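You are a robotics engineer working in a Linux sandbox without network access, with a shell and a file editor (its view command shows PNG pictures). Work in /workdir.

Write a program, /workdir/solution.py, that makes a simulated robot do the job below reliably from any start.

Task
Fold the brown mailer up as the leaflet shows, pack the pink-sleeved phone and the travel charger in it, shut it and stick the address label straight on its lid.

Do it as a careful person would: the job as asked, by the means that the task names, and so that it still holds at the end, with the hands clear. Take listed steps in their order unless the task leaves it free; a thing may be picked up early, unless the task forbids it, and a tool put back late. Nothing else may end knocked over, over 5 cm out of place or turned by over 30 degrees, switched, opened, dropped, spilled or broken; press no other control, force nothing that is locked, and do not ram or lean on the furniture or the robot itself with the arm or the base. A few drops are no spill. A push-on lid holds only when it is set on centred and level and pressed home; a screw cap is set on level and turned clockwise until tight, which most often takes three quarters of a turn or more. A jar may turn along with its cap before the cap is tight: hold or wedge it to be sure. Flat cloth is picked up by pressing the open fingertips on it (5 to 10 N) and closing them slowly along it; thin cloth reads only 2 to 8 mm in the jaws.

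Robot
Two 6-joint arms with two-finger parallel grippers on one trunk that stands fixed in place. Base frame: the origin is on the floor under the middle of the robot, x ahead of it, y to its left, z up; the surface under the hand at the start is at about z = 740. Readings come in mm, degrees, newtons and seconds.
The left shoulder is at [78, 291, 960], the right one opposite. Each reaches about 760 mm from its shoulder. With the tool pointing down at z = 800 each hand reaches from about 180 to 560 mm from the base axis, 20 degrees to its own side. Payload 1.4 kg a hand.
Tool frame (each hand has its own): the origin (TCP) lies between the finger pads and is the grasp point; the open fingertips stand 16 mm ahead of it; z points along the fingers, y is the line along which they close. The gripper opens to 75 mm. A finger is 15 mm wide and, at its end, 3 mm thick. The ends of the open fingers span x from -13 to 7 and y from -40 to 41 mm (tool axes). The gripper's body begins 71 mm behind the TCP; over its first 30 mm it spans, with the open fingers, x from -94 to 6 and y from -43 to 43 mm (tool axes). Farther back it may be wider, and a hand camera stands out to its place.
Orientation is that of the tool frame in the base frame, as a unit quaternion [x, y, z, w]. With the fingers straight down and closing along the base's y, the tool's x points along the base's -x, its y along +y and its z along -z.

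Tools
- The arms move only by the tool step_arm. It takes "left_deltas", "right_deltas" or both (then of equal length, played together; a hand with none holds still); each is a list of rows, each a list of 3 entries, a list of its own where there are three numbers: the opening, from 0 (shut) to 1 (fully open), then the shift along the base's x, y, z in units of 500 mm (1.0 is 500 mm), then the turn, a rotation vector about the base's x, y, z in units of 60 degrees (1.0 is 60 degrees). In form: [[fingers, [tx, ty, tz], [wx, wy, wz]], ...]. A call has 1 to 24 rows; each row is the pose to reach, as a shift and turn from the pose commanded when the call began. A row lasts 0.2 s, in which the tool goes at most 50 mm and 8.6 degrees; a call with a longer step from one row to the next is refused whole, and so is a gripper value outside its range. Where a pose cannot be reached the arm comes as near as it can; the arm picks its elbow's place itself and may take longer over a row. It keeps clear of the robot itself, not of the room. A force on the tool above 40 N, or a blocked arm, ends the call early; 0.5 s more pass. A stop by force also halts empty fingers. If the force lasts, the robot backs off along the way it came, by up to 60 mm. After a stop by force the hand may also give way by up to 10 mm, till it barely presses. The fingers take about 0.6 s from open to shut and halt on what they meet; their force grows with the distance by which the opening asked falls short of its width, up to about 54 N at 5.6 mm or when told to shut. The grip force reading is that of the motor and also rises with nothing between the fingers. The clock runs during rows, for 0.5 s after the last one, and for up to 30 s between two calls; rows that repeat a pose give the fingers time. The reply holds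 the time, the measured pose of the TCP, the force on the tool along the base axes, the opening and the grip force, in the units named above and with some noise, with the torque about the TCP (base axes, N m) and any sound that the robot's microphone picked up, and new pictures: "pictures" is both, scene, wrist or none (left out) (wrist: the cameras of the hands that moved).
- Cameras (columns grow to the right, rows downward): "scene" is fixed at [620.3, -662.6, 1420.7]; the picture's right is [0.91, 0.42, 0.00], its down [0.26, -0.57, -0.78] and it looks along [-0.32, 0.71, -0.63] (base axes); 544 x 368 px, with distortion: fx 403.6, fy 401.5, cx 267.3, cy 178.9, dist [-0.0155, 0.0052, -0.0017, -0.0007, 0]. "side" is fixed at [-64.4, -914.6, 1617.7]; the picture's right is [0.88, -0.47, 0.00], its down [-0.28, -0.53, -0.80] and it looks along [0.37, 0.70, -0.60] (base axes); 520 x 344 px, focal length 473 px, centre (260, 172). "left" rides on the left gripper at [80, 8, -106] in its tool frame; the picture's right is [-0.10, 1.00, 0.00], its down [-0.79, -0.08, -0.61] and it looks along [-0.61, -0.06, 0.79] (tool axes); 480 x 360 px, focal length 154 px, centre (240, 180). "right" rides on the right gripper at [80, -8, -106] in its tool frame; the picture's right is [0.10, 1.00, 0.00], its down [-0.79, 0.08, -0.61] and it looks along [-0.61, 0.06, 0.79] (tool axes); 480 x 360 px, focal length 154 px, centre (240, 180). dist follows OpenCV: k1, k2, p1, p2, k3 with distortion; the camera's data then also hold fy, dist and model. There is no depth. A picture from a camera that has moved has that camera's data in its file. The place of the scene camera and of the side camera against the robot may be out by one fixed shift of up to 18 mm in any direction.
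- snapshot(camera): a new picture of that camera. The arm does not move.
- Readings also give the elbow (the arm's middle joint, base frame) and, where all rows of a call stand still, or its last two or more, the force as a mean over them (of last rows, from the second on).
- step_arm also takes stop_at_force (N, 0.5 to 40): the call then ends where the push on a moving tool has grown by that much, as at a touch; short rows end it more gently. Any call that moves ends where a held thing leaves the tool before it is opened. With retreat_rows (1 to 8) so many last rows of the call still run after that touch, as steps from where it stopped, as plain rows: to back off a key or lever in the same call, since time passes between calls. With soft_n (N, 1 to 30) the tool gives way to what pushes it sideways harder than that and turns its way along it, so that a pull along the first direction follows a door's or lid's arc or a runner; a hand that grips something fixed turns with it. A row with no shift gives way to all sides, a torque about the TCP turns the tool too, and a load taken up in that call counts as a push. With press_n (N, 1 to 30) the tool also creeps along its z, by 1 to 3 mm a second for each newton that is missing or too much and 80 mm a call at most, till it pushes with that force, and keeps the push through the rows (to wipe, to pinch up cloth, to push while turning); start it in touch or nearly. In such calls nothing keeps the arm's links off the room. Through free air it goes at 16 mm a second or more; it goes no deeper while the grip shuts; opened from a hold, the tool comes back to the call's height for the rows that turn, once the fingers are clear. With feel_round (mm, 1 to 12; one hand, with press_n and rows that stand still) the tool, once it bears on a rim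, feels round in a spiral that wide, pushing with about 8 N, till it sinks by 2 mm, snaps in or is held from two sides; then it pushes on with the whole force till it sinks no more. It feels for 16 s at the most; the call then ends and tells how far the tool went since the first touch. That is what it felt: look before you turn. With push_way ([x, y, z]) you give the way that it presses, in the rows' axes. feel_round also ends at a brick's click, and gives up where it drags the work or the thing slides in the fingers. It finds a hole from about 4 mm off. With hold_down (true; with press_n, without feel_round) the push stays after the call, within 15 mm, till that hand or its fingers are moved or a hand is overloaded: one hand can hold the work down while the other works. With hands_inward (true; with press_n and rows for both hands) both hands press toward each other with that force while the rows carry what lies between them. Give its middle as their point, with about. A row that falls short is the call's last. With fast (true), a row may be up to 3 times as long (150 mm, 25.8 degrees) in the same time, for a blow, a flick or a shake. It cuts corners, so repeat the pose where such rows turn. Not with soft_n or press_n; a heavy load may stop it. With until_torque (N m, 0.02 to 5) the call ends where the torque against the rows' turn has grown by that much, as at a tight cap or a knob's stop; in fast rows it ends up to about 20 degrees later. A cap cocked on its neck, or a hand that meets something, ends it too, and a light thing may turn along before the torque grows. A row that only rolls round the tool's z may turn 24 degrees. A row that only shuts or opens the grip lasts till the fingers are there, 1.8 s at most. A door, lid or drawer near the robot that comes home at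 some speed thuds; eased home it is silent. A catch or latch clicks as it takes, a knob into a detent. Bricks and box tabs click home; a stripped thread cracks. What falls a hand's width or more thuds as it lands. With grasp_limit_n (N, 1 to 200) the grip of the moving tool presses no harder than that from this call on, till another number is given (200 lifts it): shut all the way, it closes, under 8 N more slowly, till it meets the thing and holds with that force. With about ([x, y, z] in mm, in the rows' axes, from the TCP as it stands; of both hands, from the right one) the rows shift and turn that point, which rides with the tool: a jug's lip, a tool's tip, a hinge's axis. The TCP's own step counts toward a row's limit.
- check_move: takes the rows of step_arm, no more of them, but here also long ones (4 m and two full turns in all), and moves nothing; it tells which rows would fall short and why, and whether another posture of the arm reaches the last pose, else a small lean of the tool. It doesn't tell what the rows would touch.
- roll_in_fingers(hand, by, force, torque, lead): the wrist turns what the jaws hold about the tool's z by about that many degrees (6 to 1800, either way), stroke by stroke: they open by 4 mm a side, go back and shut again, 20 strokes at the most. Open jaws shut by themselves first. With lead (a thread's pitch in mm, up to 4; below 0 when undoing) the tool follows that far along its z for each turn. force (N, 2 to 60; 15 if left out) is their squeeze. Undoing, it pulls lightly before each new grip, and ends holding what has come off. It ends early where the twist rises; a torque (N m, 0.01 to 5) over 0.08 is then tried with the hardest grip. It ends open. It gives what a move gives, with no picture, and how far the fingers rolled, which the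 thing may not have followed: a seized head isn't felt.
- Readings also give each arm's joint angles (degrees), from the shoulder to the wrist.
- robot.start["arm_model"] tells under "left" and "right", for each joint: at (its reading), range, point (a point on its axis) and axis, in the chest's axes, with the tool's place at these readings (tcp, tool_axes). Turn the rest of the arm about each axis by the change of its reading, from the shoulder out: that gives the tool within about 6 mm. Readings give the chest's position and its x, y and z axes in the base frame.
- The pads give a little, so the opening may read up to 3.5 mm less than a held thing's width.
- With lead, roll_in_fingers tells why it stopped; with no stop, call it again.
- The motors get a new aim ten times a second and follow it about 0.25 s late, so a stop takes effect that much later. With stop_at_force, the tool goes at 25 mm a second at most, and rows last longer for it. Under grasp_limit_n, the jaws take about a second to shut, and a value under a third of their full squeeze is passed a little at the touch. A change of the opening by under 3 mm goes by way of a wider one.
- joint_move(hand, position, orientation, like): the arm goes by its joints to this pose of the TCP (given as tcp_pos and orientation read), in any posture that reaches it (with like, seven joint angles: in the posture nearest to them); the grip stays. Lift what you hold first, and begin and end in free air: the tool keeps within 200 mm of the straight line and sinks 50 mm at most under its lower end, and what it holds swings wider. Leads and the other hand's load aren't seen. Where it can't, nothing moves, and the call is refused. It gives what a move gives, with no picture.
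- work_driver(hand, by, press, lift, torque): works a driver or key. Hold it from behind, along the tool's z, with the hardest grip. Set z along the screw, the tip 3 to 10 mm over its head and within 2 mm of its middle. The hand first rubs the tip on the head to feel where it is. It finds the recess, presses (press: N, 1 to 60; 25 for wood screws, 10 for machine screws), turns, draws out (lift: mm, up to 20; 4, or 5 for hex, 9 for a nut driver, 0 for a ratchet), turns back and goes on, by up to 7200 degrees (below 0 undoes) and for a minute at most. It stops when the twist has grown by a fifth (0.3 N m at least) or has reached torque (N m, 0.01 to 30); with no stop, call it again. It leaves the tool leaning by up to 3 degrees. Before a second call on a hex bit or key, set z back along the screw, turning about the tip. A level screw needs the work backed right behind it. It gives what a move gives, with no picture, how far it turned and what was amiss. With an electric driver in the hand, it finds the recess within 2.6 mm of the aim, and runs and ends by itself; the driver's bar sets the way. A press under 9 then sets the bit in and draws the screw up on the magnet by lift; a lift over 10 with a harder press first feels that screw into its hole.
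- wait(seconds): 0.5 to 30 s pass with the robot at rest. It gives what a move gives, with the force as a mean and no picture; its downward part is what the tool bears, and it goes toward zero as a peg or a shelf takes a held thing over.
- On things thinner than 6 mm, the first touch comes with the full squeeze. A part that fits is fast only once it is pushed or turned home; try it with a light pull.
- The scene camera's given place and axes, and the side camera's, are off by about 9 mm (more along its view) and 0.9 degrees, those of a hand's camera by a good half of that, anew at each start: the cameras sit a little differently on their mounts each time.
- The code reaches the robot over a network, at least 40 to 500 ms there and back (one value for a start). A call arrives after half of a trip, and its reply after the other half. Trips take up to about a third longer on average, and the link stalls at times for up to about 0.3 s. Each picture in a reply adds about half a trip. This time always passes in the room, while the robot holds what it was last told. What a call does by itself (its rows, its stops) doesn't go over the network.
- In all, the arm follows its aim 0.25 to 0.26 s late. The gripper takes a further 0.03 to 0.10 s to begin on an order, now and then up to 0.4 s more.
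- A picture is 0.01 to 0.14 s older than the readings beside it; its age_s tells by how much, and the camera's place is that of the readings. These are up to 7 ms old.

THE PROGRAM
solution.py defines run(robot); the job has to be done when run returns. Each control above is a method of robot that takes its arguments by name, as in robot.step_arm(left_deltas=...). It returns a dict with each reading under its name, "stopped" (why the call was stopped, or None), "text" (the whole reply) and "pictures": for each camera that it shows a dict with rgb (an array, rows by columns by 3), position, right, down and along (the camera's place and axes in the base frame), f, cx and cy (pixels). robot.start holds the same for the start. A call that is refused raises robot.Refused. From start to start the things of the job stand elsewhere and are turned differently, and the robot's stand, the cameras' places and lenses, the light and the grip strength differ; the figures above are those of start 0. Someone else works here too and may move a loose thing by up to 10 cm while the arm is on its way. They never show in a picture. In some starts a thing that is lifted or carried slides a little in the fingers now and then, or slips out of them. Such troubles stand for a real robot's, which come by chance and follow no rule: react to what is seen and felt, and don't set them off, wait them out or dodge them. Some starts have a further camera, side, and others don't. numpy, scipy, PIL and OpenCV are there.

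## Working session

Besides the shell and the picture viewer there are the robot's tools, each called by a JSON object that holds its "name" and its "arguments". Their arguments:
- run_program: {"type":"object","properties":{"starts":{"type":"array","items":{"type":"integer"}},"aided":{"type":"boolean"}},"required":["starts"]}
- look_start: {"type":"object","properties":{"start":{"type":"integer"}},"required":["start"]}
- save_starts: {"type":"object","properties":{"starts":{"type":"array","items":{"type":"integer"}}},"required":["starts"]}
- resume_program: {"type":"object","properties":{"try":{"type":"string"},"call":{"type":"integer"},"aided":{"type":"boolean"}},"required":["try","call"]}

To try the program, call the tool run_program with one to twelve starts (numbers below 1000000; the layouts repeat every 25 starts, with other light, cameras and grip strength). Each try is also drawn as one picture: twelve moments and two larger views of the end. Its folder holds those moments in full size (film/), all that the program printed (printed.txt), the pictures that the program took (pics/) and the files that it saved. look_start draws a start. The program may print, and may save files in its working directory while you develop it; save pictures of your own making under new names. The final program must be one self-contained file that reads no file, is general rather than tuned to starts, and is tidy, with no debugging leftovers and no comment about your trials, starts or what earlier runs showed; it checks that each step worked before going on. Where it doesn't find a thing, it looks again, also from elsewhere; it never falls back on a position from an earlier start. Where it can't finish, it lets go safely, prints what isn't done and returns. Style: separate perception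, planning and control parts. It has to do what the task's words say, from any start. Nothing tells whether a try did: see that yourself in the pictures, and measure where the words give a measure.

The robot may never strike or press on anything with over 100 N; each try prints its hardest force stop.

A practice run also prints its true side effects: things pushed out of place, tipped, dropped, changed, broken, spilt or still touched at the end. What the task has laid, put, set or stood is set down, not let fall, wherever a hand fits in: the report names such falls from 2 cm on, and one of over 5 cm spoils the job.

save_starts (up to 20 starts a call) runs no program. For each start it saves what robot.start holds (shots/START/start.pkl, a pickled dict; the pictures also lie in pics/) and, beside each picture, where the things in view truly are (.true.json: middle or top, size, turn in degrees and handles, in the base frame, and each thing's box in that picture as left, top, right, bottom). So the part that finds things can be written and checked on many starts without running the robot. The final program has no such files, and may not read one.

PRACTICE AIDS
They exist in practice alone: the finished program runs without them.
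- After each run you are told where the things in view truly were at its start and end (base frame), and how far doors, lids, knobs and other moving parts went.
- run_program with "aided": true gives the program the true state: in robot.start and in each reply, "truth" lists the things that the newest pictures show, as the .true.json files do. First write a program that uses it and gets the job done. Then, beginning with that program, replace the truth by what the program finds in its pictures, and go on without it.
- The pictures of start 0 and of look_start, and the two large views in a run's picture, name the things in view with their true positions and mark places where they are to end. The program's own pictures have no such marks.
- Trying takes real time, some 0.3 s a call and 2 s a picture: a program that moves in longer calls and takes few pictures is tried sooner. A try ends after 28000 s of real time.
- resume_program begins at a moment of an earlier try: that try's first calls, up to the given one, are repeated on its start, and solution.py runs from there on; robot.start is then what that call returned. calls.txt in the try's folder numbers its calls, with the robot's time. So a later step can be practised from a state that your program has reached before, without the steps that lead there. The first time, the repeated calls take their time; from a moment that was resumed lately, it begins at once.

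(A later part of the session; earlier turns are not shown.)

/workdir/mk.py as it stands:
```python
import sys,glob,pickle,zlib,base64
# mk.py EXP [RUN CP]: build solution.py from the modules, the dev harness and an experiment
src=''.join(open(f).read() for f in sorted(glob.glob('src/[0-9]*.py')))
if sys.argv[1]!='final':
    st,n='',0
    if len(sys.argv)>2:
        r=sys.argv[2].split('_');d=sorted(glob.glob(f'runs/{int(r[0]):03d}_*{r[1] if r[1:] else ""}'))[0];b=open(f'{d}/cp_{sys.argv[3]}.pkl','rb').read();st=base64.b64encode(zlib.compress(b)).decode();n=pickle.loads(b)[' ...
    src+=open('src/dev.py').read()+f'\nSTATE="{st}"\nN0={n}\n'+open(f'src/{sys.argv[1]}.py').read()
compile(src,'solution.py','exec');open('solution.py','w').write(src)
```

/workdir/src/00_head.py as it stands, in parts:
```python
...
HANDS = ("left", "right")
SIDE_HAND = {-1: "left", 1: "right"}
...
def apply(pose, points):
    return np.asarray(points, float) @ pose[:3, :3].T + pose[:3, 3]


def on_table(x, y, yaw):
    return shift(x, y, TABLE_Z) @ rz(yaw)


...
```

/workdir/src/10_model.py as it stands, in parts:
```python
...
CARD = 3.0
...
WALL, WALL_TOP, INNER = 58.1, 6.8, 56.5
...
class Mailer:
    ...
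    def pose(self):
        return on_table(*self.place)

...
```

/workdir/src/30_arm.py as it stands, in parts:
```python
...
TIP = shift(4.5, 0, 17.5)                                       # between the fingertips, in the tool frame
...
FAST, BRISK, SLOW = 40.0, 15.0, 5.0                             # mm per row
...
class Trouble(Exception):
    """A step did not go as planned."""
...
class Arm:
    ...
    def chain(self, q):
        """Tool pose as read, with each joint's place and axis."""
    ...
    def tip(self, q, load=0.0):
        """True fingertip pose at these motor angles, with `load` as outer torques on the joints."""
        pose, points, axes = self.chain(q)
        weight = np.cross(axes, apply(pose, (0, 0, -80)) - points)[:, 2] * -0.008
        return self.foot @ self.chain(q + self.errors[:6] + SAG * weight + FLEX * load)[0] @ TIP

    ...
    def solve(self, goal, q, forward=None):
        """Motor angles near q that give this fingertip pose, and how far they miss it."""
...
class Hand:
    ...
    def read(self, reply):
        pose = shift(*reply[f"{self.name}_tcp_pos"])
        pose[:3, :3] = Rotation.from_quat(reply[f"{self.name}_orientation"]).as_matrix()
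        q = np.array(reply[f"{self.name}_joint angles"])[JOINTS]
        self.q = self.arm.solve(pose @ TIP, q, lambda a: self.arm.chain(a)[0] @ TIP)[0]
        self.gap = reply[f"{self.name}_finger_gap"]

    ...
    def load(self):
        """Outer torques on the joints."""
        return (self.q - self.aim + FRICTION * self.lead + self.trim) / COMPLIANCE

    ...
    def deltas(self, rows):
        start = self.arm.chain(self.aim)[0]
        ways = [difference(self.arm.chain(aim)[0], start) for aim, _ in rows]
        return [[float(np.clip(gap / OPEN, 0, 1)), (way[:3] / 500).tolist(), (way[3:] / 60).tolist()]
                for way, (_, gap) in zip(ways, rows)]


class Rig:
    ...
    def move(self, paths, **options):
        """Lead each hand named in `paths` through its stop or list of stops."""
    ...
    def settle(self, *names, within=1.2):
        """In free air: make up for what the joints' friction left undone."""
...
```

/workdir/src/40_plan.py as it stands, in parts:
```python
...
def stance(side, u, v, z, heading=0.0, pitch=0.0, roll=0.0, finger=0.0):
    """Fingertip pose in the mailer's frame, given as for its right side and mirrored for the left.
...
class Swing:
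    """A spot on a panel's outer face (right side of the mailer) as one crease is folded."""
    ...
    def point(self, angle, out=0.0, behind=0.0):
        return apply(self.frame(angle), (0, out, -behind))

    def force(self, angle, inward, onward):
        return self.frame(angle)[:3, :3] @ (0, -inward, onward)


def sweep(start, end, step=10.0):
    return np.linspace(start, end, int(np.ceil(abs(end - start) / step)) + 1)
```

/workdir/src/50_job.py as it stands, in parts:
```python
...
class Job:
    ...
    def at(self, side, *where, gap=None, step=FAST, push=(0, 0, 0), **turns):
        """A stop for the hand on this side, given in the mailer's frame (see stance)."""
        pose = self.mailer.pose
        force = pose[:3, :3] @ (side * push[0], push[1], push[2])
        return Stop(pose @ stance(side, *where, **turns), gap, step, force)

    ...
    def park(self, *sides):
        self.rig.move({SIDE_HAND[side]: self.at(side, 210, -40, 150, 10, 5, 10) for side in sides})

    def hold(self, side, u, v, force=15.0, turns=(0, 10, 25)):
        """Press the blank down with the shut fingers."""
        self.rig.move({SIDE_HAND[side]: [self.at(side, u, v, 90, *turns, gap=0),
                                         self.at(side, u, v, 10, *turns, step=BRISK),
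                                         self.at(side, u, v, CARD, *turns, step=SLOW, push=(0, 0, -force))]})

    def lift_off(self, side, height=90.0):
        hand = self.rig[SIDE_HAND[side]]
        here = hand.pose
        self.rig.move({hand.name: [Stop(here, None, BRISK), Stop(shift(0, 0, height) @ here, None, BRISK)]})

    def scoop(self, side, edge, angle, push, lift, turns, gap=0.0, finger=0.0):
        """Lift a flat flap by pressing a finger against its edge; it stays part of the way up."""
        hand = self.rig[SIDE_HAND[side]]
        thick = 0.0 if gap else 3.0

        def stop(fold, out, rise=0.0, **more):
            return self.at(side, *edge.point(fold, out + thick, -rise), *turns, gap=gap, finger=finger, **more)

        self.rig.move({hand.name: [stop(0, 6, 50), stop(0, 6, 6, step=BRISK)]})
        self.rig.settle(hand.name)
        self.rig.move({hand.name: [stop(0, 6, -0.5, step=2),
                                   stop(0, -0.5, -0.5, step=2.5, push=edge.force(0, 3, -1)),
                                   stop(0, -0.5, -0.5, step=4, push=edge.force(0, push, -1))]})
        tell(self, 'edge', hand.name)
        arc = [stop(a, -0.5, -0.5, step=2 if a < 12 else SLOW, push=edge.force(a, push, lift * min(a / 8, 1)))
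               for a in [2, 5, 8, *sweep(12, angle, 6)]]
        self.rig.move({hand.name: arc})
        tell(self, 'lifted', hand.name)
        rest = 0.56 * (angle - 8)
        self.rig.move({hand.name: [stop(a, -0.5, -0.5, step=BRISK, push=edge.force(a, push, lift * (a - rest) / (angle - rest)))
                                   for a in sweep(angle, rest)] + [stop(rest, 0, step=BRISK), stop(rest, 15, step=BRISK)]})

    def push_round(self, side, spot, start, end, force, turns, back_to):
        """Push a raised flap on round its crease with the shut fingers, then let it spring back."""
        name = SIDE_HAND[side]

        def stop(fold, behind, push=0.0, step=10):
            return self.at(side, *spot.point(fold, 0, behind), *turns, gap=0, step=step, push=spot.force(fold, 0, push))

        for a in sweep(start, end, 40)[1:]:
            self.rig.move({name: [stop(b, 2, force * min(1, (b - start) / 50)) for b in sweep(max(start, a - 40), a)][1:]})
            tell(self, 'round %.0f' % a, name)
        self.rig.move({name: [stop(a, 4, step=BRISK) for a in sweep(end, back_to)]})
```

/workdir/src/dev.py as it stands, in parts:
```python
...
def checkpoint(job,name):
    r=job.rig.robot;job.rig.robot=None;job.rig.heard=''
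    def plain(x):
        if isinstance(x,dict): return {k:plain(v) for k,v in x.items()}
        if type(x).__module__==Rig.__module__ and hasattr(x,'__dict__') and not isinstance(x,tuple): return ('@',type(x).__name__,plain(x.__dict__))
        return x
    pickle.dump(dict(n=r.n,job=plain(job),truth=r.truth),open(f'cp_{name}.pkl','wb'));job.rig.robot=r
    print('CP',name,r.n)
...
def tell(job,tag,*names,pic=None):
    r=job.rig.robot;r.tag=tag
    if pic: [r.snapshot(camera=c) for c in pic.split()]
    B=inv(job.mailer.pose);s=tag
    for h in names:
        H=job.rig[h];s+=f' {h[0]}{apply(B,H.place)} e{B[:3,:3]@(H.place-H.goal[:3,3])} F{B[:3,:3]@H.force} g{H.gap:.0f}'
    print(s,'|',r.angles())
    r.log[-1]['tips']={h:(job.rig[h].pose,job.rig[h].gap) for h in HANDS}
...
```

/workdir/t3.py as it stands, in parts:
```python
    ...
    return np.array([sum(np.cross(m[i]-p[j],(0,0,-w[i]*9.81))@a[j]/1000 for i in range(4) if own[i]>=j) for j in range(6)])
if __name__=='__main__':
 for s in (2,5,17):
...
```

{"name": "resume_program", "arguments": {"try": "014_start2", "call": 33, "aided": true}}

```text
start 2: the program ran to its end; ended at 156 s after 31 calls; force stops 0; side effects: post box is still touched; picture: runs/027_start2/film.png
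truly, at the start (base frame, mm): brown mailer middle [395.0, -31.0, 741.0], turned -90.0 degrees; pink-sleeved phone middle [289.0, 353.0, 748.0], turned 93.0 degrees; brown mailer inside top [399.0, -31.0, 743.0], turned -90.0 degrees; travel charger middle [466.0, 368.0, 749.0], turned -29.0 degrees; address label middle [326.0, -352.0, 815.0], turned -87.0 degrees; brown mailer front wall middle [310.0, -31.0, 741.0], turned to 0.0 degrees (shut 90.0, open 0.0); brown mailer right front ear middle [311.0, -151.0, 741.0], turned to -0.0 degrees (shut 90.0, open 0.0); brown mailer right outer wall middle [396.0, -159.0, 741.0], turned to -0.0 degrees (shut 90.0, open 0.0); brown mailer right wall top middle [396.0, -191.0, 741.0], turned to 0.0 degrees (shut 90.0, open 0.0); brown mailer left front ear middle [311.0, 88.0, 741.0], turned to -0.0 degrees (shut 90.0, open 0.0); brown mailer right inner wall middle [396.0, -223.0, 741.0], turned to 0.0 degrees (shut 90.0, open 0.0); brown mailer back wall middle [481.0, -31.0, 741.0], turned to -0.0 degrees (shut 90.0, open 0.0); brown mailer left inner wall middle [395.0, 161.0, 741.0], turned to 0.0 degrees (shut 90.0, open 0.0); brown mailer right back ear middle [480.0, -151.0, 741.0], turned to 0.0 degrees (shut 90.0, open 0.0); brown mailer left wall top middle [395.0, 129.0, 741.0], turned to 0.0 degrees (shut 90.0, open 0.0); brown mailer left outer wall middle [395.0, 96.0, 741.0], turned to -0.0 degrees (shut 90.0, open 0.0)
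truly, at the end (base frame, mm): brown mailer middle [395.0, -31.0, 741.0], turned -90.0 degrees; pink-sleeved phone middle [289.0, 353.0, 748.0], turned 93.0 degrees; brown mailer inside top [399.0, -31.0, 743.0], turned -90.0 degrees; travel charger middle [466.0, 368.0, 749.0], turned -29.0 degrees; address label middle [326.0, -352.0, 815.0], turned -87.0 degrees; brown mailer back wall middle [481.0, -31.0, 741.0], turned to 0.0 degrees (shut 90.0, open 0.0); brown mailer right outer wall middle [396.0, -159.0, 742.0], turned to 0.1 degrees (shut 90.0, open 0.0); brown mailer left front ear middle [311.0, 88.0, 742.0], turned to 0.0 degrees (shut 90.0, open 0.0); brown mailer right back ear middle [480.0, -151.0, 741.0], turned to 0.0 degrees (shut 90.0, open 0.0); brown mailer front wall middle [310.0, -31.0, 742.0], turned to 0.0 degrees (shut 90.0, open 0.0); brown mailer right wall top middle [396.0, -191.0, 742.0], turned to -0.7 degrees (shut 90.0, open 0.0); brown mailer left outer wall middle [395.0, 96.0, 741.0], turned to 0.0 degrees (shut 90.0, open 0.0); brown mailer right front ear middle [312.0, -151.0, 742.0], turned to 0.0 degrees (shut 90.0, open 0.0); brown mailer left wall top middle [395.0, 129.0, 742.0], turned to -0.0 degrees (shut 90.0, open 0.0); brown mailer right inner wall middle [396.0, -223.0, 742.0], turned to 0.7 degrees (shut 90.0, open 0.0); brown mailer left inner wall middle [395.0, 161.0, 742.0], turned to -0.0 degrees (shut 90.0, open 0.0)
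truly, parts that move: brown mailer front wall turns from 90 (shut) to 0 (open) degrees: 0 at the start, 0 to 0 on the way, 0 at the end; brown mailer right front ear turns from 90 (shut) to 0 (open) degrees: -0 at the start, -0 to -0 on the way, 0 at the end; brown mailer right outer wall turns from 90 (shut) to 0 (open) degrees: -0 at the start, -0 to 0.1 on the way, 0.1 at the end; brown mailer right wall top turns from 90 (shut) to 0 (open) degrees: 0 at the start, -0.7 to 0 on the way, -0.7 at the end; brown mailer left front ear turns from 90 (shut) to 0 (open) degrees: -0 at the start, -0 to -0 on the way, 0 at the end; brown mailer right inner wall turns from 90 (shut) to 0 (open) degrees: 0 at the start, 0 to 0.8 on the way, 0.7 at the end; brown mailer back wall turns from 90 (shut) to 0 (open) degrees: -0 at the start, -0 to -0 on the way, 0 at the end; brown mailer left inner wall turns from 90 (shut) to 0 (open) degrees: 0 at the start, 0 to 0 on the way, -0 at the end
hold r[ 32.1 -15.2   1.3] e[ 2.1 -5.2 -1.7] F[ -0.1   0.2 -25.5] g0 | 395,-31,741 -90 t0 
edge l[-135.5  178.5    2.4] e[ 2.  -2.1  2.9] F[ 4.   0.7 -2. ] g0 | 395,-31,741 -90 t0 
lifted l[-115.2   17.7  125.8] e[22.3 -8.6  3.9] F[ 0.3  0.2 -0.6] g0 | 395,-31,741 -90 t0 
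rest l[-151.6  127.5  101.2] e[ 1.4 -2.6 -0.2] F[ 0.   0.7 -0.3] g0 | 395,-31,741 -90 t0 
behind l[-115.9  153.5   83.5] e[1.1 0.7 0.8] F[0.1 0.5 0.1] g0 | 395,-31,742 -90 t0 
round 76 l[-117.    84.   120.1] e[-0.  -4.8 -1.2] F[0.3 0.3 0.3] g0 | 395,-31,742 -90 t0 
round 108 l[-117.1   11.5  117.3] e[ -0.1 -10.   -3.3] F[-0.2  0.4  0.8] g0 | 395,-31,742 -90 t0 
round 140 l[-119.9  -44.8   80.2] e[-2.9 -9.2 -4.6] F[ 0.2  0.  -0.2] g0 | 395,-31,742 -90 t0 
round 171 l[-120.5  -71.8   18.7] e[-3.5 -6.3 -5.7] F[ 0.3  0.4 -0.2] g0 | 395,-31,742 -90 t0 
rest l[-167.3   90.2  122.4] e[-0.3  0.8  0.6] F[ 0.4  0.5 -0.4] g0 | 395,-31,742 -90 t0 
CP back 60
hold r[36.3 14.5  1.4] e[ 1.3 -5.5 -1.6] F[ -0.2   0.4 -25.4] g0 | 395,-31,741 -90 t0 
  #64 step_arm left hand out of reach, approached as far as the arm can: row 14 (row 14: the arm would meet the other arm; short by 7.0 mm and 0.0 degrees)
Traceback (most recent call last):
  File "solution.py", line 837, in run
    try: experiment(restore(spy) if STATE else Job(spy),spy)
         ~~~~~~~~~~^^^^^^^^^^^^^^^^^^^^^^^^^^^^^^^^^^^^^^^^^
  File "solution.py", line 855, in experiment
    job.scoop(-1,Swing('front',-70,WALL,'front'),50,7.5,2.5,(90,0,-5),70,-35);tell(job,'rest',h,pic=h)
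    ~~~~~~~~~^^^^^^^^^^^^^^^^^^^^^^^^^^^^^^^^^^^^^^^^^^^^^^^^^^^^^^^^^^^^^^^^
  File "solution.py", line 764, in scoop
    self.rig.move({hand.name: [stop(0, 6, 50), stop(0, 6, 6, step=BRISK)]})
    ~~~~~~~~~~~~~^^^^^^^^^^^^^^^^^^^^^^^^^^^^^^^^^^^^^^^^^^^^^^^^^^^^^^^^^^
  File "solution.py", line 616, in move
    raise Trouble(reply["stopped"] or "a hand fell short of its goal")
<run_path>.Trouble: a hand fell short of its goal

calls 64 real 87
```

```bash
cd /workdir && python3 - <<'E'
s=open('src/50_job.py').read()
a=s.index('    def scoop(');b=s.index('    def push_round(')
s=s[:a]+'''    def scoop(self, side, edge, angle, push, lift, turns, finger):
        """Lift a flat flap by pressing a finger's pad against its edge; it stays part of the way up."""
        hand = self.rig[SIDE_HAND[side]]

        def stop(fold, out, rise=0.0, **more):
            return self.at(side, *edge.point(fold, out, -rise), *turns(fold), gap=2 * abs(finger), finger=finger, **more)

        def bearing(fold, share, step):
            return stop(fold, -0.5, -0.5, step=step, push=edge.force(fold, push, lift * share))

        self.rig.move({hand.name: [stop(0, 7, 50), stop(0, 7, 6, step=BRISK)]})
        self.rig.settle(hand.name)
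        self.rig.move({hand.name: stop(0, 7, -0.5, step=2, push=(0, 0, -1))})
        tell(self, 'floor', hand.name, pic=hand.name)
        self.rig.move({hand.name: [stop(0, -0.5, -0.5, step=2.5, push=edge.force(0, 3, -1)),
                                   stop(0, -0.5, -0.5, step=4, push=edge.force(0, push, -1))]})
        tell(self, 'edge', hand.name)
        for arc in ([bearing(a, a / 8, 2) for a in (2, 5, 8)], [bearing(a, 1, SLOW) for a in sweep(12, angle, 6)]):
            self.rig.move({hand.name: arc})
            tell(self, 'lifted', hand.name)
            if np.linalg.norm(hand.place - hand.goal[:3, 3]) > 10:
                raise Trouble("the flap slipped off the finger")
        rest = 0.56 * (angle - 8)
        self.rig.move({hand.name: [bearing(a, (a - rest) / (angle - rest), BRISK) for a in sweep(angle, rest)]
                       + [stop(rest, 0, step=BRISK), stop(rest, 15, step=BRISK)]})

'''+s[b:]
open('src/50_job.py','w').write(s)
E
cat > src/x10.py <<'E'
def experiment(job,r):
    G=job.rig;h='left'
    job.hold(1,40,10,25,(0,0,35))
    job.scoop(-1,Swing('front',-65,WALL,'front'),45,7.5,2.5,lambda a:(90,0,-5),-35);job.lift_off(-1);tell(job,'rest',h,pic=h)
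    job.lift_off(1);job.park(-1);checkpoint(job,'a')
    job.hold(1,50,-10,25,(90,30,-15))
    job.scoop(-1,Swing(('wing',1),-66,48,'back'),78,4,1.2,lambda a:(0,12+.42*a,8),25);tell(job,'rest',h,pic=h)
    job.lift_off(1);checkpoint(job,'b');job.hold(1,178,0,25,(0,10,10))
    W=Swing(('wing',1),-66,30,'back');T=(0,10,40)
    G.move({h:[job.at(-1,*W.point(30,45,10),*T,gap=0),job.at(-1,*W.point(30,0,10),*T,step=BRISK)]});tell(job,'behind',h,pic=h)
    job.push_round(-1,W,30,171,1.2,T,80)
    G.move({h:job.at(-1,*W.point(80,50,10),*T)});tell(job,'rest',h,pic=h)
    job.park(-1);job.lift_off(1);checkpoint(job,'back')
    job.hold(1,65,20,25,(90,38,-10));tell(job,'hold','right',pic='left')
    W=Swing('front',-78,46,'front');T=(90,35,-25)
    G.move({h:[job.at(-1,78,-130,60,*T,gap=0),job.at(-1,78,-118,10,*T,step=BRISK)]})
    job.push_round(-1,W,10,168,3.2,T,75);job.lift_off(-1);tell(job,'rest',h,pic=h)
    checkpoint(job,'front')
E
python3 mk.py x10 14 cal
```

```text
resume 014_start2 33
```

{"name": "resume_program", "arguments": {"try": "014_start2", "call": 33, "aided": true}}

```text
start 2: the program ran to its end; ended at 86 s after 9 calls; force stops 0; side effects: post box is still touched; picture: runs/028_start2/film.png
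truly, at the start (base frame, mm): brown mailer middle [395.0, -31.0, 741.0], turned -90.0 degrees; pink-sleeved phone middle [289.0, 353.0, 748.0], turned 93.0 degrees; brown mailer inside top [399.0, -31.0, 743.0], turned -90.0 degrees; travel charger middle [466.0, 368.0, 749.0], turned -29.0 degrees; address label middle [326.0, -352.0, 815.0], turned -87.0 degrees; brown mailer front wall middle [310.0, -31.0, 741.0], turned to 0.0 degrees (shut 90.0, open 0.0); brown mailer right front ear middle [311.0, -151.0, 741.0], turned to -0.0 degrees (shut 90.0, open 0.0); brown mailer right outer wall middle [396.0, -159.0, 741.0], turned to -0.0 degrees (shut 90.0, open 0.0); brown mailer right wall top middle [396.0, -191.0, 741.0], turned to 0.0 degrees (shut 90.0, open 0.0); brown mailer left front ear middle [311.0, 88.0, 741.0], turned to -0.0 degrees (shut 90.0, open 0.0); brown mailer right inner wall middle [396.0, -223.0, 741.0], turned to 0.0 degrees (shut 90.0, open 0.0); brown mailer back wall middle [481.0, -31.0, 741.0], turned to -0.0 degrees (shut 90.0, open 0.0); brown mailer left inner wall middle [395.0, 161.0, 741.0], turned to 0.0 degrees (shut 90.0, open 0.0); brown mailer right back ear middle [480.0, -151.0, 741.0], turned to 0.0 degrees (shut 90.0, open 0.0); brown mailer left wall top middle [395.0, 129.0, 741.0], turned to 0.0 degrees (shut 90.0, open 0.0); brown mailer left outer wall middle [395.0, 96.0, 741.0], turned to -0.0 degrees (shut 90.0, open 0.0)
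truly, at the end (base frame, mm): brown mailer middle [396.0, -31.0, 741.0], turned -90.0 degrees; pink-sleeved phone middle [289.0, 353.0, 748.0], turned 93.0 degrees; brown mailer inside top [400.0, -31.0, 743.0], turned -90.0 degrees; travel charger middle [466.0, 368.0, 749.0], turned -29.0 degrees; address label middle [326.0, -352.0, 815.0], turned -87.0 degrees; brown mailer right outer wall middle [396.0, -159.0, 741.0], turned to 0.0 degrees (shut 90.0, open 0.0); brown mailer back wall middle [481.0, -31.0, 741.0], turned to 0.0 degrees (shut 90.0, open 0.0); brown mailer front wall middle [310.0, -31.0, 741.0], turned to 0.0 degrees (shut 90.0, open 0.0); brown mailer right back ear middle [480.0, -151.0, 742.0], turned to 0.0 degrees (shut 90.0, open 0.0); brown mailer left outer wall middle [395.0, 96.0, 741.0], turned to 0.0 degrees (shut 90.0, open 0.0); brown mailer right wall top middle [396.0, -191.0, 742.0], turned to -0.0 degrees (shut 90.0, open 0.0); brown mailer left front ear middle [311.0, 89.0, 742.0], turned to -0.0 degrees (shut 90.0, open 0.0); brown mailer right front ear middle [312.0, -151.0, 742.0], turned to 0.0 degrees (shut 90.0, open 0.0); brown mailer left wall top middle [395.0, 129.0, 742.0], turned to -0.0 degrees (shut 90.0, open 0.0); brown mailer right inner wall middle [396.0, -223.0, 742.0], turned to -0.0 degrees (shut 90.0, open 0.0); brown mailer left back ear middle [480.0, 89.0, 742.0], turned to 0.0 degrees (shut 90.0, open 0.0)
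truly, parts that move: brown mailer front wall turns from 90 (shut) to 0 (open) degrees: 0 at the start, 0 to 8.5 on the way, 0 at the end; brown mailer right front ear turns from 90 (shut) to 0 (open) degrees: -0 at the start, -0 to -0 on the way, 0 at the end; brown mailer right outer wall turns from 90 (shut) to 0 (open) degrees: -0 at the start, -0 to -0 on the way, 0 at the end; brown mailer right wall top turns from 90 (shut) to 0 (open) degrees: 0 at the start, 0 to 0 on the way, -0 at the end; brown mailer left front ear turns from 90 (shut) to 0 (open) degrees: -0 at the start, -0 to -0 on the way, -0 at the end; brown mailer right inner wall turns from 90 (shut) to 0 (open) degrees: 0 at the start, 0 to 0 on the way, -0 at the end; brown mailer back wall turns from 90 (shut) to 0 (open) degrees: -0 at the start, -0 to -0 on the way, 0 at the end; brown mailer left inner wall turns from 90 (shut) to 0 (open) degrees: 0 at the start, 0 to 0 on the way, -0 at the end
floor l[-66. -88.   2.] e[-1.  -1.3 -0.5] F[ 0.   0.  -0.2] g70 | 395,-31,741 -90 t0 
edge l[-66.8 -79.6   2.4] e[-1.8 -0.3 -0.2] F[ 0.4  7.7 -1.1] g71 | 395,-31,741 -90 t0 
lifted l[-66.6 -79.5  10.8] e[-1.6 -0.5  0.2] F[0.4 8.1 1.1] g71 | 395,-31,741 -90 t0 fw=8
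lifted l[-53.8 -20.6  50.7] e[11.2 43.2  6.8] F[-0.1  0.2 -0.8] g71 | 396,-31,741 -90 t0 
Traceback (most recent call last):
  File "solution.py", line 841, in run
    try: experiment(restore(spy) if STATE else Job(spy),spy)
         ~~~~~~~~~~^^^^^^^^^^^^^^^^^^^^^^^^^^^^^^^^^^^^^^^^^
  File "solution.py", line 851, in experiment
    job.scoop(-1,Swing('front',-65,WALL,'front'),45,7.5,2.5,lambda a:(90,0,-5),-35);job.lift_off(-1);tell(job,'rest',h,pic=h)
    ~~~~~~~~~^^^^^^^^^^^^^^^^^^^^^^^^^^^^^^^^^^^^^^^^^^^^^^^^^^^^^^^^^^^^^^^^^^^^^^
  File "solution.py", line 777, in scoop
    raise Trouble("the flap slipped off the finger")
<run_path>.Trouble: the flap slipped off the finger

calls 42 real 22
```

```bash
cd /workdir
python3 - <<'E'
s=open('src/50_job.py').read()
b=s.index('    def push_round(')
s=s[:b]+'''    def crank(self, side, wall, angle):
        """Take a raised ear between the fingers and turn its wall up by it."""
        name, sense = SIDE_HAND[side], 1 if wall == "back" else -1
        ear, lean = (wall + "_ear", 1), 40
        grip = Swing(ear, -sense * (22 if wall == "back" else 30), 15, wall, {ear: 90 - lean})
        first = -8 if wall == "back" else 30
        u, v, z = grip.point(0)

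        def stop(point, gap, fold=0, step=SLOW, width=None):
            return self.at(side, *point, 0, first + sense * fold, lean, gap=gap, finger=(width or gap) / 2, step=step)

        self.rig.move({name: [stop((158, v, 40), 30, step=FAST), stop((155, v, 7), 30, step=BRISK), stop((130, v, 7), 30)]})
        tell(self, 'under', name)
        self.rig.move({name: [stop((u, v, z), 30), stop((u, v, z), 0, width=CARD), stop((u, v, z), 0, width=CARD)]})
        tell(self, 'pinch', name, pic=name)
        for a in sweep(0, angle, 12)[1:]:
            self.rig.move({name: [stop(grip.point(b), 0, b, width=CARD) for b in (a - 6, a)]})
            tell(self, 'crank %.0f' % a, name)
        rest = 0.56 * (angle - 8)
        away = grip.point(rest, 50, 8)
        self.rig.move({name: [stop(grip.point(a), 0, a, BRISK, CARD) for a in sweep(angle, rest)]
                       + [stop(grip.point(rest), 30, rest, 3), stop(away, 30, rest, BRISK)]})

'''+s[b:]
s=s.replace("""            self.rig.move({name: [stop(b, 2, force * min(1, (b - start) / 50)) for b in sweep(max(start, a - 40), a)][1:]})
""","""            self.rig.move({name: [stop(b, 2, force * min(1, (b - start) / 50)) for b in sweep(max(start, a - 20), a)][1:]})
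""").replace("sweep(start, end, 40)[1:]","sweep(start, end, 20)[1:]")
open('src/50_job.py','w').write(s)
E
cat > src/x10.py <<'E'
def experiment(job,r):
    G=job.rig;h='left'
    job.hold(1,30,0,25,(0,0,35))
    job.scoop(-1,Swing(('front_ear',1),24,52,('front_ear',1)),45,4.5,1.3,lambda a:(0,5,8),22);tell(job,'rest',h)
    job.crank(-1,'front',45);job.lift_off(-1);tell(job,'rest',h,pic=h)
    job.lift_off(1);job.park(-1);checkpoint(job,'a')
    job.hold(1,40,-10,25,(90,30,-15))
    job.scoop(-1,Swing(('back_ear',1),-24,52,('back_ear',1)),45,4.5,1.3,lambda a:(0,5,8),22);tell(job,'rest',h)
    job.crank(-1,'back',48);tell(job,'rest',h,pic=h);checkpoint(job,'b')
    W=Swing(('wing',1),-66,30,'back');T=(0,10,40)
    G.move({h:[job.at(-1,*W.point(15,65,-20),*T,gap=0),job.at(-1,*W.point(15,45,10),*T,gap=0),job.at(-1,*W.point(15,0,10),*T,step=BRISK)]});tell(job,'behind',h,pic=h)
    job.push_round(-1,W,15,110,1.8,T,45);tell(job,'rest',h,pic=h)
    job.lift_off(1);job.hold(1,178,0,25,(0,10,10));checkpoint(job,'c')
    job.push_round(-1,W,45,171,1.8,T,80)
    G.move({h:job.at(-1,*W.point(80,50,10),*T)});tell(job,'rest',h,pic=h)
    job.park(-1);job.lift_off(1);checkpoint(job,'back')
    job.hold(1,65,20,25,(90,38,-10));tell(job,'hold','right',pic='left')
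    W=Swing('front',-78,46,'front');T=(90,35,-25)
    G.move({h:[job.at(-1,78,-130,60,*T,gap=0),job.at(-1,78,-118,10,*T,step=BRISK)]})
    job.push_round(-1,W,10,168,4.5,T,75);job.lift_off(-1);tell(job,'rest',h,pic=h)
    checkpoint(job,'front')
E
python3 mk.py x10 14 cal
```

```text
resume 014_start2 33
```

{"name": "resume_program", "arguments": {"try": "014_start2", "call": 33, "aided": true}}

```text
start 2: the program ran to its end; ended at 90 s after 13 calls; force stops 0; side effects: post box is still touched; picture: runs/029_start2/film.png
truly, at the start (base frame, mm): brown mailer middle [395.0, -31.0, 741.0], turned -90.0 degrees; pink-sleeved phone middle [289.0, 353.0, 748.0], turned 93.0 degrees; brown mailer inside top [399.0, -31.0, 743.0], turned -90.0 degrees; travel charger middle [466.0, 368.0, 749.0], turned -29.0 degrees; address label middle [326.0, -352.0, 815.0], turned -87.0 degrees; brown mailer front wall middle [310.0, -31.0, 741.0], turned to 0.0 degrees (shut 90.0, open 0.0); brown mailer right front ear middle [311.0, -151.0, 741.0], turned to -0.0 degrees (shut 90.0, open 0.0); brown mailer right outer wall middle [396.0, -159.0, 741.0], turned to -0.0 degrees (shut 90.0, open 0.0); brown mailer right wall top middle [396.0, -191.0, 741.0], turned to 0.0 degrees (shut 90.0, open 0.0); brown mailer left front ear middle [311.0, 88.0, 741.0], turned to -0.0 degrees (shut 90.0, open 0.0); brown mailer right inner wall middle [396.0, -223.0, 741.0], turned to 0.0 degrees (shut 90.0, open 0.0); brown mailer back wall middle [481.0, -31.0, 741.0], turned to -0.0 degrees (shut 90.0, open 0.0); brown mailer left inner wall middle [395.0, 161.0, 741.0], turned to 0.0 degrees (shut 90.0, open 0.0); brown mailer right back ear middle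 [480.0, -151.0, 741.0], turned to 0.0 degrees (shut 90.0, open 0.0); brown mailer left wall top middle [395.0, 129.0, 741.0], turned to 0.0 degrees (shut 90.0, open 0.0); brown mailer left outer wall middle [395.0, 96.0, 741.0], turned to -0.0 degrees (shut 90.0, open 0.0)
truly, at the end (base frame, mm): brown mailer middle [395.0, -31.0, 741.0], turned -90.0 degrees; pink-sleeved phone middle [289.0, 353.0, 748.0], turned 93.0 degrees; brown mailer inside top [399.0, -31.0, 743.0], turned -90.0 degrees; travel charger middle [466.0, 368.0, 749.0], turned -29.0 degrees; address label middle [326.0, -352.0, 815.0], turned -87.0 degrees; brown mailer left front ear middle [311.0, 87.0, 751.0], turned to 21.3 degrees (shut 90.0, open 0.0); brown mailer right outer wall middle [396.0, -159.0, 741.0], turned to 0.0 degrees (shut 90.0, open 0.0); brown mailer back wall middle [481.0, -31.0, 741.0], turned to 0.0 degrees (shut 90.0, open 0.0); brown mailer front wall middle [310.0, -31.0, 741.0], turned to 0.0 degrees (shut 90.0, open 0.0); brown mailer left wall top middle [395.0, 129.0, 742.0], turned to -0.0 degrees (shut 90.0, open 0.0); brown mailer right back ear middle [480.0, -151.0, 741.0], turned to 0.0 degrees (shut 90.0, open 0.0); brown mailer left outer wall middle [395.0, 96.0, 741.0], turned to 0.0 degrees (shut 90.0, open 0.0); brown mailer right front ear middle [312.0, -151.0, 742.0], turned to 0.0 degrees (shut 90.0, open 0.0); brown mailer left inner wall middle [395.0, 161.0, 742.0], turned to -0.0 degrees (shut 90.0, open 0.0); brown mailer right wall top middle [396.0, -191.0, 742.0], turned to -0.0 degrees (shut 90.0, open 0.0); brown mailer right inner wall middle [396.0, -223.0, 742.0], turned to -0.0 degrees (shut 90.0, open 0.0)
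truly, parts that move: brown mailer front wall turns from 90 (shut) to 0 (open) degrees: 0 at the start, 0 to 0.1 on the way, 0 at the end; brown mailer right front ear turns from 90 (shut) to 0 (open) degrees: -0 at the start, -0 to -0 on the way, 0 at the end; brown mailer right outer wall turns from 90 (shut) to 0 (open) degrees: -0 at the start, -0 to -0 on the way, 0 at the end; brown mailer right wall top turns from 90 (shut) to 0 (open) degrees: 0 at the start, 0 to 0 on the way, -0 at the end; brown mailer left front ear turns from 90 (shut) to 0 (open) degrees: -0 at the start, -0 to 49 on the way, 21.3 at the end; brown mailer right inner wall turns from 90 (shut) to 0 (open) degrees: 0 at the start, 0 to 0 on the way, -0 at the end; brown mailer back wall turns from 90 (shut) to 0 (open) degrees: -0 at the start, -0 to -0 on the way, 0 at the end; brown mailer left inner wall turns from 90 (shut) to 0 (open) degrees: 0 at the start, 0 to 0 on the way, -0 at the end
floor l[-133.6  -83.7    2.7] e[-1.6 -2.9  0.1] F[ 0.1  0.2 -0.8] g44 | 395,-31,741 -90 t0 
edge l[-125.9  -78.6    2.5] e[-1.4  2.1 -0.1] F[ 4.9 -0.2 -1.6] g45 | 395,-31,741 -90 t0 
lifted l[-125.2  -78.5   12. ] e[-0.9  2.2  2.2] F[ 5.4 -0.  -1.1] g45 | 395,-31,741 -90 t0 lfe=10
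lifted l[-109.   -78.3   41.9] e[1.8 2.4 2.3] F[ 4.2 -0.1 -3. ] g44 | 395,-31,741 -90 t0 lfe=48
rest l[-137.3  -82.4   27.1] e[-1.1 -1.6  0.3] F[ 0.2  0.2 -0.3] g45 | 395,-31,741 -90 t0 lfe=21
  #46 step_arm left hand out of reach, approached as far as the arm can: row 7 (row 7: the arm would meet the robot's body; short by 12.0 mm and 0.0 degrees)
Traceback (most recent call last):
  File "solution.py", line 864, in run
    try: experiment(restore(spy) if STATE else Job(spy),spy)
         ~~~~~~~~~~^^^^^^^^^^^^^^^^^^^^^^^^^^^^^^^^^^^^^^^^^
  File "solution.py", line 875, in experiment
    job.crank(-1,'front',45);job.lift_off(-1);tell(job,'rest',h,pic=h)
    ~~~~~~~~~^^^^^^^^^^^^^^^
  File "solution.py", line 793, in crank
    self.rig.move({name: [stop((158, v, 40), 30, step=FAST), stop((155, v, 7), 30, step=BRISK), stop((130, v, 7), 30)]})
    ~~~~~~~~~~~~~^^^^^^^^^^^^^^^^^^^^^^^^^^^^^^^^^^^^^^^^^^^^^^^^^^^^^^^^^^^^^^^^^^^^^^^^^^^^^^^^^^^^^^^^^^^^^^^^^^^^^^^
  File "solution.py", line 616, in move
    raise Trouble(reply["stopped"] or "a hand fell short of its goal")
<run_path>.Trouble: a hand fell short of its goal

calls 46 real 28
```

```bash
cd /workdir && cat > src/x11.py <<'E'
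def experiment(job,r):
    G=job.rig;out=[];rng=np.random.default_rng(1)
    job.park(-1,1)
    def probe(h,pose,gap):
        H=G[h];q,miss=H.arm.solve(pose,H.q)
        if miss>1: return
        t=r.r.check_move(**{h+'_deltas':H.deltas([(q,gap)])})['text']
        out.append((h,q,gap,G['left' if h=='right' else 'right'].q,t))
    for k in range(170):
        probe('left',job.mailer.pose@stance(-1,rng.uniform(20,220),rng.uniform(-200,-70),rng.uniform(0,90),rng.choice([0,0,45,90]),rng.uniform(0,45),rng.uniform(-30,45)),40)
    for hold in ((30,0,3,0,0,35),(40,-10,3,90,30,-15),(60,0,30,0,30,15)):
        G.move({'right':job.at(1,*hold[:2],hold[2]+20,*hold[3:],gap=0)})
        for k in range(70):
            probe('left',job.mailer.pose@stance(-1,rng.uniform(-20,90),rng.uniform(-90,60),rng.uniform(10,90),rng.choice([0,90]),rng.uniform(0,35),rng.uniform(-20,30)),rng.choice([0,70]))
    pickle.dump((out,{h:G[h].arm.__dict__ for h in HANDS}),open('probe.pkl','wb'));print(out[0][-1])
E
python3 mk.py x11 14 cal
```

```text
resume 014_start2 33
```

{"name": "resume_program", "arguments": {"try": "014_start2", "call": 33}}

```text
start 2: the program ran to its end; ended at 212 s after 371 calls; force stops 0; side effects: none; picture: runs/030_start2/film.png
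truly, at the start (base frame, mm): brown mailer middle [395.0, -31.0, 741.0], turned -90.0 degrees; pink-sleeved phone middle [289.0, 353.0, 748.0], turned 93.0 degrees; brown mailer inside top [399.0, -31.0, 743.0], turned -90.0 degrees; travel charger middle [466.0, 368.0, 749.0], turned -29.0 degrees; address label middle [326.0, -352.0, 815.0], turned -87.0 degrees; brown mailer front wall middle [310.0, -31.0, 741.0], turned to 0.0 degrees (shut 90.0, open 0.0); brown mailer right front ear middle [311.0, -151.0, 741.0], turned to -0.0 degrees (shut 90.0, open 0.0); brown mailer right outer wall middle [396.0, -159.0, 741.0], turned to -0.0 degrees (shut 90.0, open 0.0); brown mailer right wall top middle [396.0, -191.0, 741.0], turned to 0.0 degrees (shut 90.0, open 0.0); brown mailer left front ear middle [311.0, 88.0, 741.0], turned to -0.0 degrees (shut 90.0, open 0.0); brown mailer right inner wall middle [396.0, -223.0, 741.0], turned to 0.0 degrees (shut 90.0, open 0.0); brown mailer back wall middle [481.0, -31.0, 741.0], turned to -0.0 degrees (shut 90.0, open 0.0); brown mailer left inner wall middle [395.0, 161.0, 741.0], turned to 0.0 degrees (shut 90.0, open 0.0); brown mailer right back ear middle [480.0, -151.0, 741.0], turned to 0.0 degrees (shut 90.0, open 0.0); brown mailer left wall top middle [395.0, 129.0, 741.0], turned to 0.0 degrees (shut 90.0, open 0.0); brown mailer left outer wall middle [395.0, 96.0, 741.0], turned to -0.0 degrees (shut 90.0, open 0.0)
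truly, at the end (base frame, mm): brown mailer middle [395.0, -31.0, 741.0], turned -90.0 degrees; pink-sleeved phone middle [289.0, 353.0, 748.0], turned 93.0 degrees; brown mailer inside top [399.0, -31.0, 743.0], turned -90.0 degrees; travel charger middle [466.0, 368.0, 749.0], turned -29.0 degrees; address label middle [326.0, -352.0, 815.0], turned -87.0 degrees; brown mailer right outer wall middle [396.0, -159.0, 741.0], turned to -0.0 degrees (shut 90.0, open 0.0); brown mailer right wall top middle [396.0, -191.0, 741.0], turned to 0.0 degrees (shut 90.0, open 0.0); brown mailer right front ear middle [311.0, -151.0, 741.0], turned to -0.0 degrees (shut 90.0, open 0.0); brown mailer front wall middle [310.0, -31.0, 741.0], turned to 0.0 degrees (shut 90.0, open 0.0); brown mailer right back ear middle [480.0, -151.0, 741.0], turned to 0.0 degrees (shut 90.0, open 0.0); brown mailer back wall middle [481.0, -31.0, 741.0], turned to -0.0 degrees (shut 90.0, open 0.0); brown mailer right inner wall middle [396.0, -223.0, 741.0], turned to 0.0 degrees (shut 90.0, open 0.0); brown mailer left inner wall middle [395.0, 161.0, 741.0], turned to 0.0 degrees (shut 90.0, open 0.0); brown mailer left wall top middle [395.0, 129.0, 741.0], turned to 0.0 degrees (shut 90.0, open 0.0); brown mailer right lid wing middle [566.0, -139.0, 741.0], turned to 0.0 degrees (shut 90.0, open 0.0); brown mailer lid middle [565.0, -31.0, 741.0], turned to -0.0 degrees (shut 90.0, open 0.0)
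truly, parts that move: brown mailer front wall turns from 90 (shut) to 0 (open) degrees: 0 at the start, 0 to 0 on the way, 0 at the end; brown mailer right front ear turns from 90 (shut) to 0 (open) degrees: -0 at the start, -0 to -0 on the way, -0 at the end; brown mailer right outer wall turns from 90 (shut) to 0 (open) degrees: -0 at the start, -0 to -0 on the way, -0 at the end; brown mailer right wall top turns from 90 (shut) to 0 (open) degrees: 0 at the start, 0 to 0 on the way, 0 at the end; brown mailer left front ear turns from 90 (shut) to 0 (open) degrees: -0 at the start, -0 to -0 on the way, -0 at the end; brown mailer right inner wall turns from 90 (shut) to 0 (open) degrees: 0 at the start, 0 to 0 on the way, 0 at the end; brown mailer back wall turns from 90 (shut) to 0 (open) degrees: -0 at the start, -0 to -0 on the way, -0 at the end; brown mailer left inner wall turns from 90 (shut) to 0 (open) degrees: 0 at the start, 0 to 0 on the way, 0 at the end
every row is in reach
calls 37 real 114
```

```bash
cd /workdir && cat > guard.py <<'E'
exec(open('/workdir/clear.py').read())
import collections,re
out,arms=pickle.load(open('/workdir/runs/030_start2/probe.pkl','rb'))
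A={}
for h in HANDS: A[h]=object.__new__(Arm);A[h].__dict__.update(arms[h])
if __name__=='__main__' and len(__import__('sys').argv)>1:
    print(collections.Counter(re.sub(r'[-\d.]+','N',o[-1])[:150] for o in out))
    from scipy.spatial import cKDTree
    def cloud(h,q,gap,true):
        T=A[h].tip(q) if true else A[h].chain(q)[0]@TIP
        return {k:apply(T,v[::3]) for k,v in grip(gap).items()}
    rows=[]
    for h,q,gap,q2,t in out[:]:
        if 'other arm' in t or 'every' in t and np.abs(q2-out[0][3]).max()>3:
            ds=[]
            for true in (0,1):
                a=cloud('left',q,gap,true);b=cloud('right',q2,0,true);tr=cKDTree(np.vstack(list(b.values())))
                d={k:tr.query(v)[0].min() for k,v in a.items()};k=min(d,key=d.get);ds+=[round(d[k]),k]
            rows.append((ds[0],ds[1],ds[2],'X' if 'other arm' in t else '.'))
    print(' '.join('%d%s/%d%s'%(a,b[0],c,d) for a,b,c,d in sorted(rows) if a<75 or d=='X'))
    rows=[]
    for h,q,gap,q2,t in out:
        T,P,ax=A[h].chain(q);cam=apply(T@TIP,(83,0,-135))
        if 'body' in t: rows.append((P[3],P[4],cam))
    for r_ in rows[:14]: print('X',*[x.round() for x in r_])
    ok=sorted([(A[h].chain(q)[1][3],A[h].chain(q)[1][4],apply(A[h].chain(q)[0]@TIP,(83,0,-135))) for h,q,gap,q2,t in out if 'every' in t],key=lambda r_:r_[0][0])
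    for r_ in ok[:10]: print('ok',*[x.round() for x in r_])
E
python3 guard.py 1
```

```text
Counter({'every row is in reach': 265, "left hand would fall short: row N (row N: the arm would meet the robot's body; short by N mm and N degrees; no clear posture reaches the last pose fro": 52, 'left hand would fall short: row N (row N: the arm would meet the other arm; short by N mm and N degrees; no clear posture reaches the last pose from h': 50})
0b/0. 0b/0. 0b/0. 0b/0. 0b/0. 0b/0. 0b/0. 0b/0. 0b/0. 0b/0X 0b/0X 0b/0X 0b/0X 0b/0X 0b/0X 0b/0X 0b/0X 0b/0X 0b/0X 0b/0X 0b/0X 0b/0X 0b/0X 0b/0X 0b/0X 0b/0X 0b/0X 0b/0X 0b/1. 0b/1. 0b/1. 0b/1X 0b/1X 0f/0. 0f/0. 0f/0X 0f/0X 0f/0X 0f/0X 0f/0X 0f/0. 0f/0. 0f/0. 0f/0. 0f/0. 0f/0. 0f/0. 0f/0. 0f/0. 0f/0. 0f/0. 0f/0. 0f/0X 0f/0X 0f/0X 0f/0X 0f/0X 0f/0X 0f/0X 0f/0X 0f/1. 0f/1. 0f/1. 0f/1X 0m/0X 0m/0X 0m/0X 0m/0X 0m/0X 0m/0X 0m/0X 1b/1. 1b/1. 1b/1X 1b/2. 1b/3. 1b/3. 1c/1. 1f/0. 1f/0X 1f/1. 1f/1. 1f/1. 1f/1. 1f/2. 1f/1. 1f/1X 1f/2. 1f/2X 1f/3. 1f/5. 1f/5. 1f/7. 2b/5. 2f/1. 2f/1. 4b/5. 4b/7X 4f/9. 5b/9X 5f/10. 6b/11. 6f/10. 6f/10. 8b/8. 8b/12. 8b/12X 8f/11. 10f/10. 10f/13. 10f/15. 10f/16. 11b/18. 11f/16. 12f/18. 12f/14. 13b/19. 14b/21. 14f/15. 15b/21. 16f/22. 17f/16. 18f/24. 19b/25. 19f/22. 20b/25. 20f/26. 20t/26. 21f/22. 21f/27. 22f/28. 22f/29. 23b/28. 24b/29. 24f/29. 25f/27. 26b/33. 26f/32. 27b/33. 27t/31. 28f/29. 28f/34. 28f/34. 29b/33. 29b/33. 31b/37. 34f/42. 34m/41X 35f/40. 36f/41. 38f/38. 39b/45. 39b/46. 40b/43. 41b/49. 41b/49. 43b/49. 45f/50. 45f/51. 48b/53. 48b/54. 48f/53. 49f/55. 50b/58. 50f/55. 51f/57. 53b/57. 54f/59. 55b/61. 57f/62. 58b/63. 58b/64. 58f/65. 61b/68. 62b/67. 62f/67. 62f/68. 63f/69. 65b/72. 66b/70. 66b/72. 67f/70. 68b/75. 69b/75. 69f/74. 70f/77.
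X [ 154.   39. 1017.] [169.  -2. 946.] [ 79.  45. 827.]
X [192.  67. 979.] [228.   3. 938.] [172.  98. 799.]
X [ 192.   45. 1008.] [218.  -4. 945.] [112.  34. 826.]
X [122. 124. 997.] [147.  52. 962.] [156. 171. 832.]
X [ 217.   85. 1025.] [253.  35. 968.] [118.  55. 873.]
X [ 207.  148. 1044.] [241. 113. 976.] [213. 255. 889.]
X [ 142.   92. 1029.] [168.  25. 986.] [ 82.  44. 847.]
X [ 164.  195. 1001.] [215. 144. 958.] [123. 225. 829.]
X [ 188.  -12. 1002.] [204. -50. 929.] [115.  85. 862.]
X [ 221.  -50. 1015.] [240. -91. 945.] [158.  44. 867.]
X [122. 214. 991.] [165. 155. 951.] [ 94. 243. 815.]
X [ 233.  169. 1013.] [269. 141. 943.] [233. 267. 844.]
X [ 141.  127. 1026.] [170.  65. 979.] [ 99.  94. 832.]
X [ 139.  217. 1024.] [188. 167. 978.] [177. 288. 858.]
ok [ 128.   92. 1074.] [ 148.   30. 1021.] [ 62.  56. 888.]
ok [ 158.  190. 1053.] [ 210.  131. 1022.] [114. 137. 879.]
ok [ 164.   -1. 1045.] [178. -41. 973.] [108.  94. 889.]
ok [ 168.   99. 1068.] [187.  62. 996.] [ 87. 113. 881.]
ok [ 168.   44. 1069.] [ 193.  -14. 1014.] [ 89.  14. 892.]
ok [ 170.   62. 1086.] [ 195.    8. 1026.] [115. 125. 921.]
ok [ 178.  117. 1004.] [223.  48. 989.] [236. 135. 838.]
ok [ 188.  216. 1066.] [ 241.  182. 1010.] [ 99. 196. 910.]
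ok [189. 177. 976.] [246. 123. 948.] [238. 205. 796.]
ok [190. 165. 998.] [237. 116. 949.] [227. 249. 842.]
```

```bash
cd /workdir && python3 - <<'E'
exec(open('guard.py').read().split("if __name__")[0])
rows=[]
for h,q,gap,q2,t in out:
    T,P,ax=A[h].chain(q);cam=apply(T@TIP,(83,0,-135))
    if cam[0]<240 and cam[2]<900 and 'other' not in t: rows.append((cam[0],cam[1],cam[2],'X'+re.search(r'short by ([\d.]+)',t)[1] if 'body' in t else '.',q[[2,3,4,5]]))
print(' '.join('%.0f,%.0f,%.0f%s'%r[:4] for r in sorted(rows,key=lambda r:r[0]) if r[0]>135))
for r in rows:
    if r[0]>170 and r[3]!='.': print(r[:4],r[4])
print(A['left'].limits)
for st in ((158,-86,40,0,30,40),(155,-86,7,0,30,40)):
    q,m=A['left'].solve(on_table(395,-31,-90)@stance(-1,*st,finger=15),out[0][1]);T,P,ax=A['left'].chain(q);print(q,m,P[3:5],apply(T@TIP,(83,0,-135)))
E
```

```text
140,174,861X15.0 141,64,894. 142,69,862X15.0 144,-26,896. 148,153,883X66.0 150,153,797X50.0 151,156,827X27.0 153,131,832X33.0 156,171,832X64.0 157,59,812X36.0 157,50,887. 158,44,867X5.0 158,64,877. 159,75,875. 161,222,859X9.0 163,227,852X35.0 165,144,879X44.0 165,174,868. 168,50,795X35.0 168,160,825X22.0 168,31,872. 169,175,825X20.0 171,-12,881. 171,172,893. 172,98,799X15.0 173,107,856X8.0 173,105,867. 176,119,850. 177,288,858X42.0 177,218,899. 181,208,859. 182,222,889. 182,83,865. 184,205,884. 184,119,828. 185,9,843. 186,114,873. 186,136,894. 187,37,883. 187,129,859. 191,168,867. 191,155,896. 192,76,858. 195,-74,873. 195,30,880. 198,26,898. 198,-9,873. 199,109,878. 203,190,889. 203,34,848. 206,97,842. 206,100,864. 207,36,879. 207,239,845. 208,119,811. 212,97,882. 213,87,863. 213,255,889X22.0 216,-16,835. 217,247,882. 218,-15,863. 218,23,893. 220,28,833. 220,64,897. 221,84,868. 224,33,851. 224,67,866. 225,48,873. 226,297,866.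 226,170,898. 227,249,842. 228,306,782. 228,211,802X7.0 230,61,859. 232,138,851. 233,267,844X11.0 233,231,835. 236,50,853. 236,135,838. 237,16,841. 238,205,796. 239,293,834.
(np.float64(171.59784653439294), np.float64(98.19114437312624), np.float64(799.2489490029234), 'X15.0') [136.3 -15.8 119.1  13. ]
(np.float64(213.38463596390392), np.float64(255.29216463136703), np.float64(889.3979325937714), 'X22.0') [146.2  22.6  76.9 -44.8]
(np.float64(232.59765399481427), np.float64(267.4752456991457), np.float64(844.1170486975578), 'X11.0') [147.3  16.2  65.8 -55.2]
(np.float64(176.72334042502476), np.float64(288.1756388454313), np.float64(857.5793831807013), 'X42.0') [168.4  -1.6  82.3 -39.3]
(np.float64(172.86912300992736), np.float64(107.29138462320674), np.float64(856.4043756867783), 'X8.0') [139.1  -7.1 130.3  14.1]
(np.float64(228.35930949158293), np.float64(211.29198754632986), np.float64(801.6188484549705), 'X7.0') [152.3 -14.3  61.8 -41.2]
[[-148.  -88.    2.  -88.    2. -118.]
 [ 173.  118.  175.   88.  178.  118.]]
[ 18.9  10.9 157.6 -29.3  63.1  17.9] 0.04486995603303967 [[228.1 242.4 991.3]
 [302.1 217.1 961.2]] [181.3 197.  834.3]
[ 19.6  22.6 158.2 -42.1  63.6  18.6] 0.003677833046253909 [[227.5 240.1 957.8]
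 [301.4 213.7 928.2]] [180.9 193.9 801.1]
```

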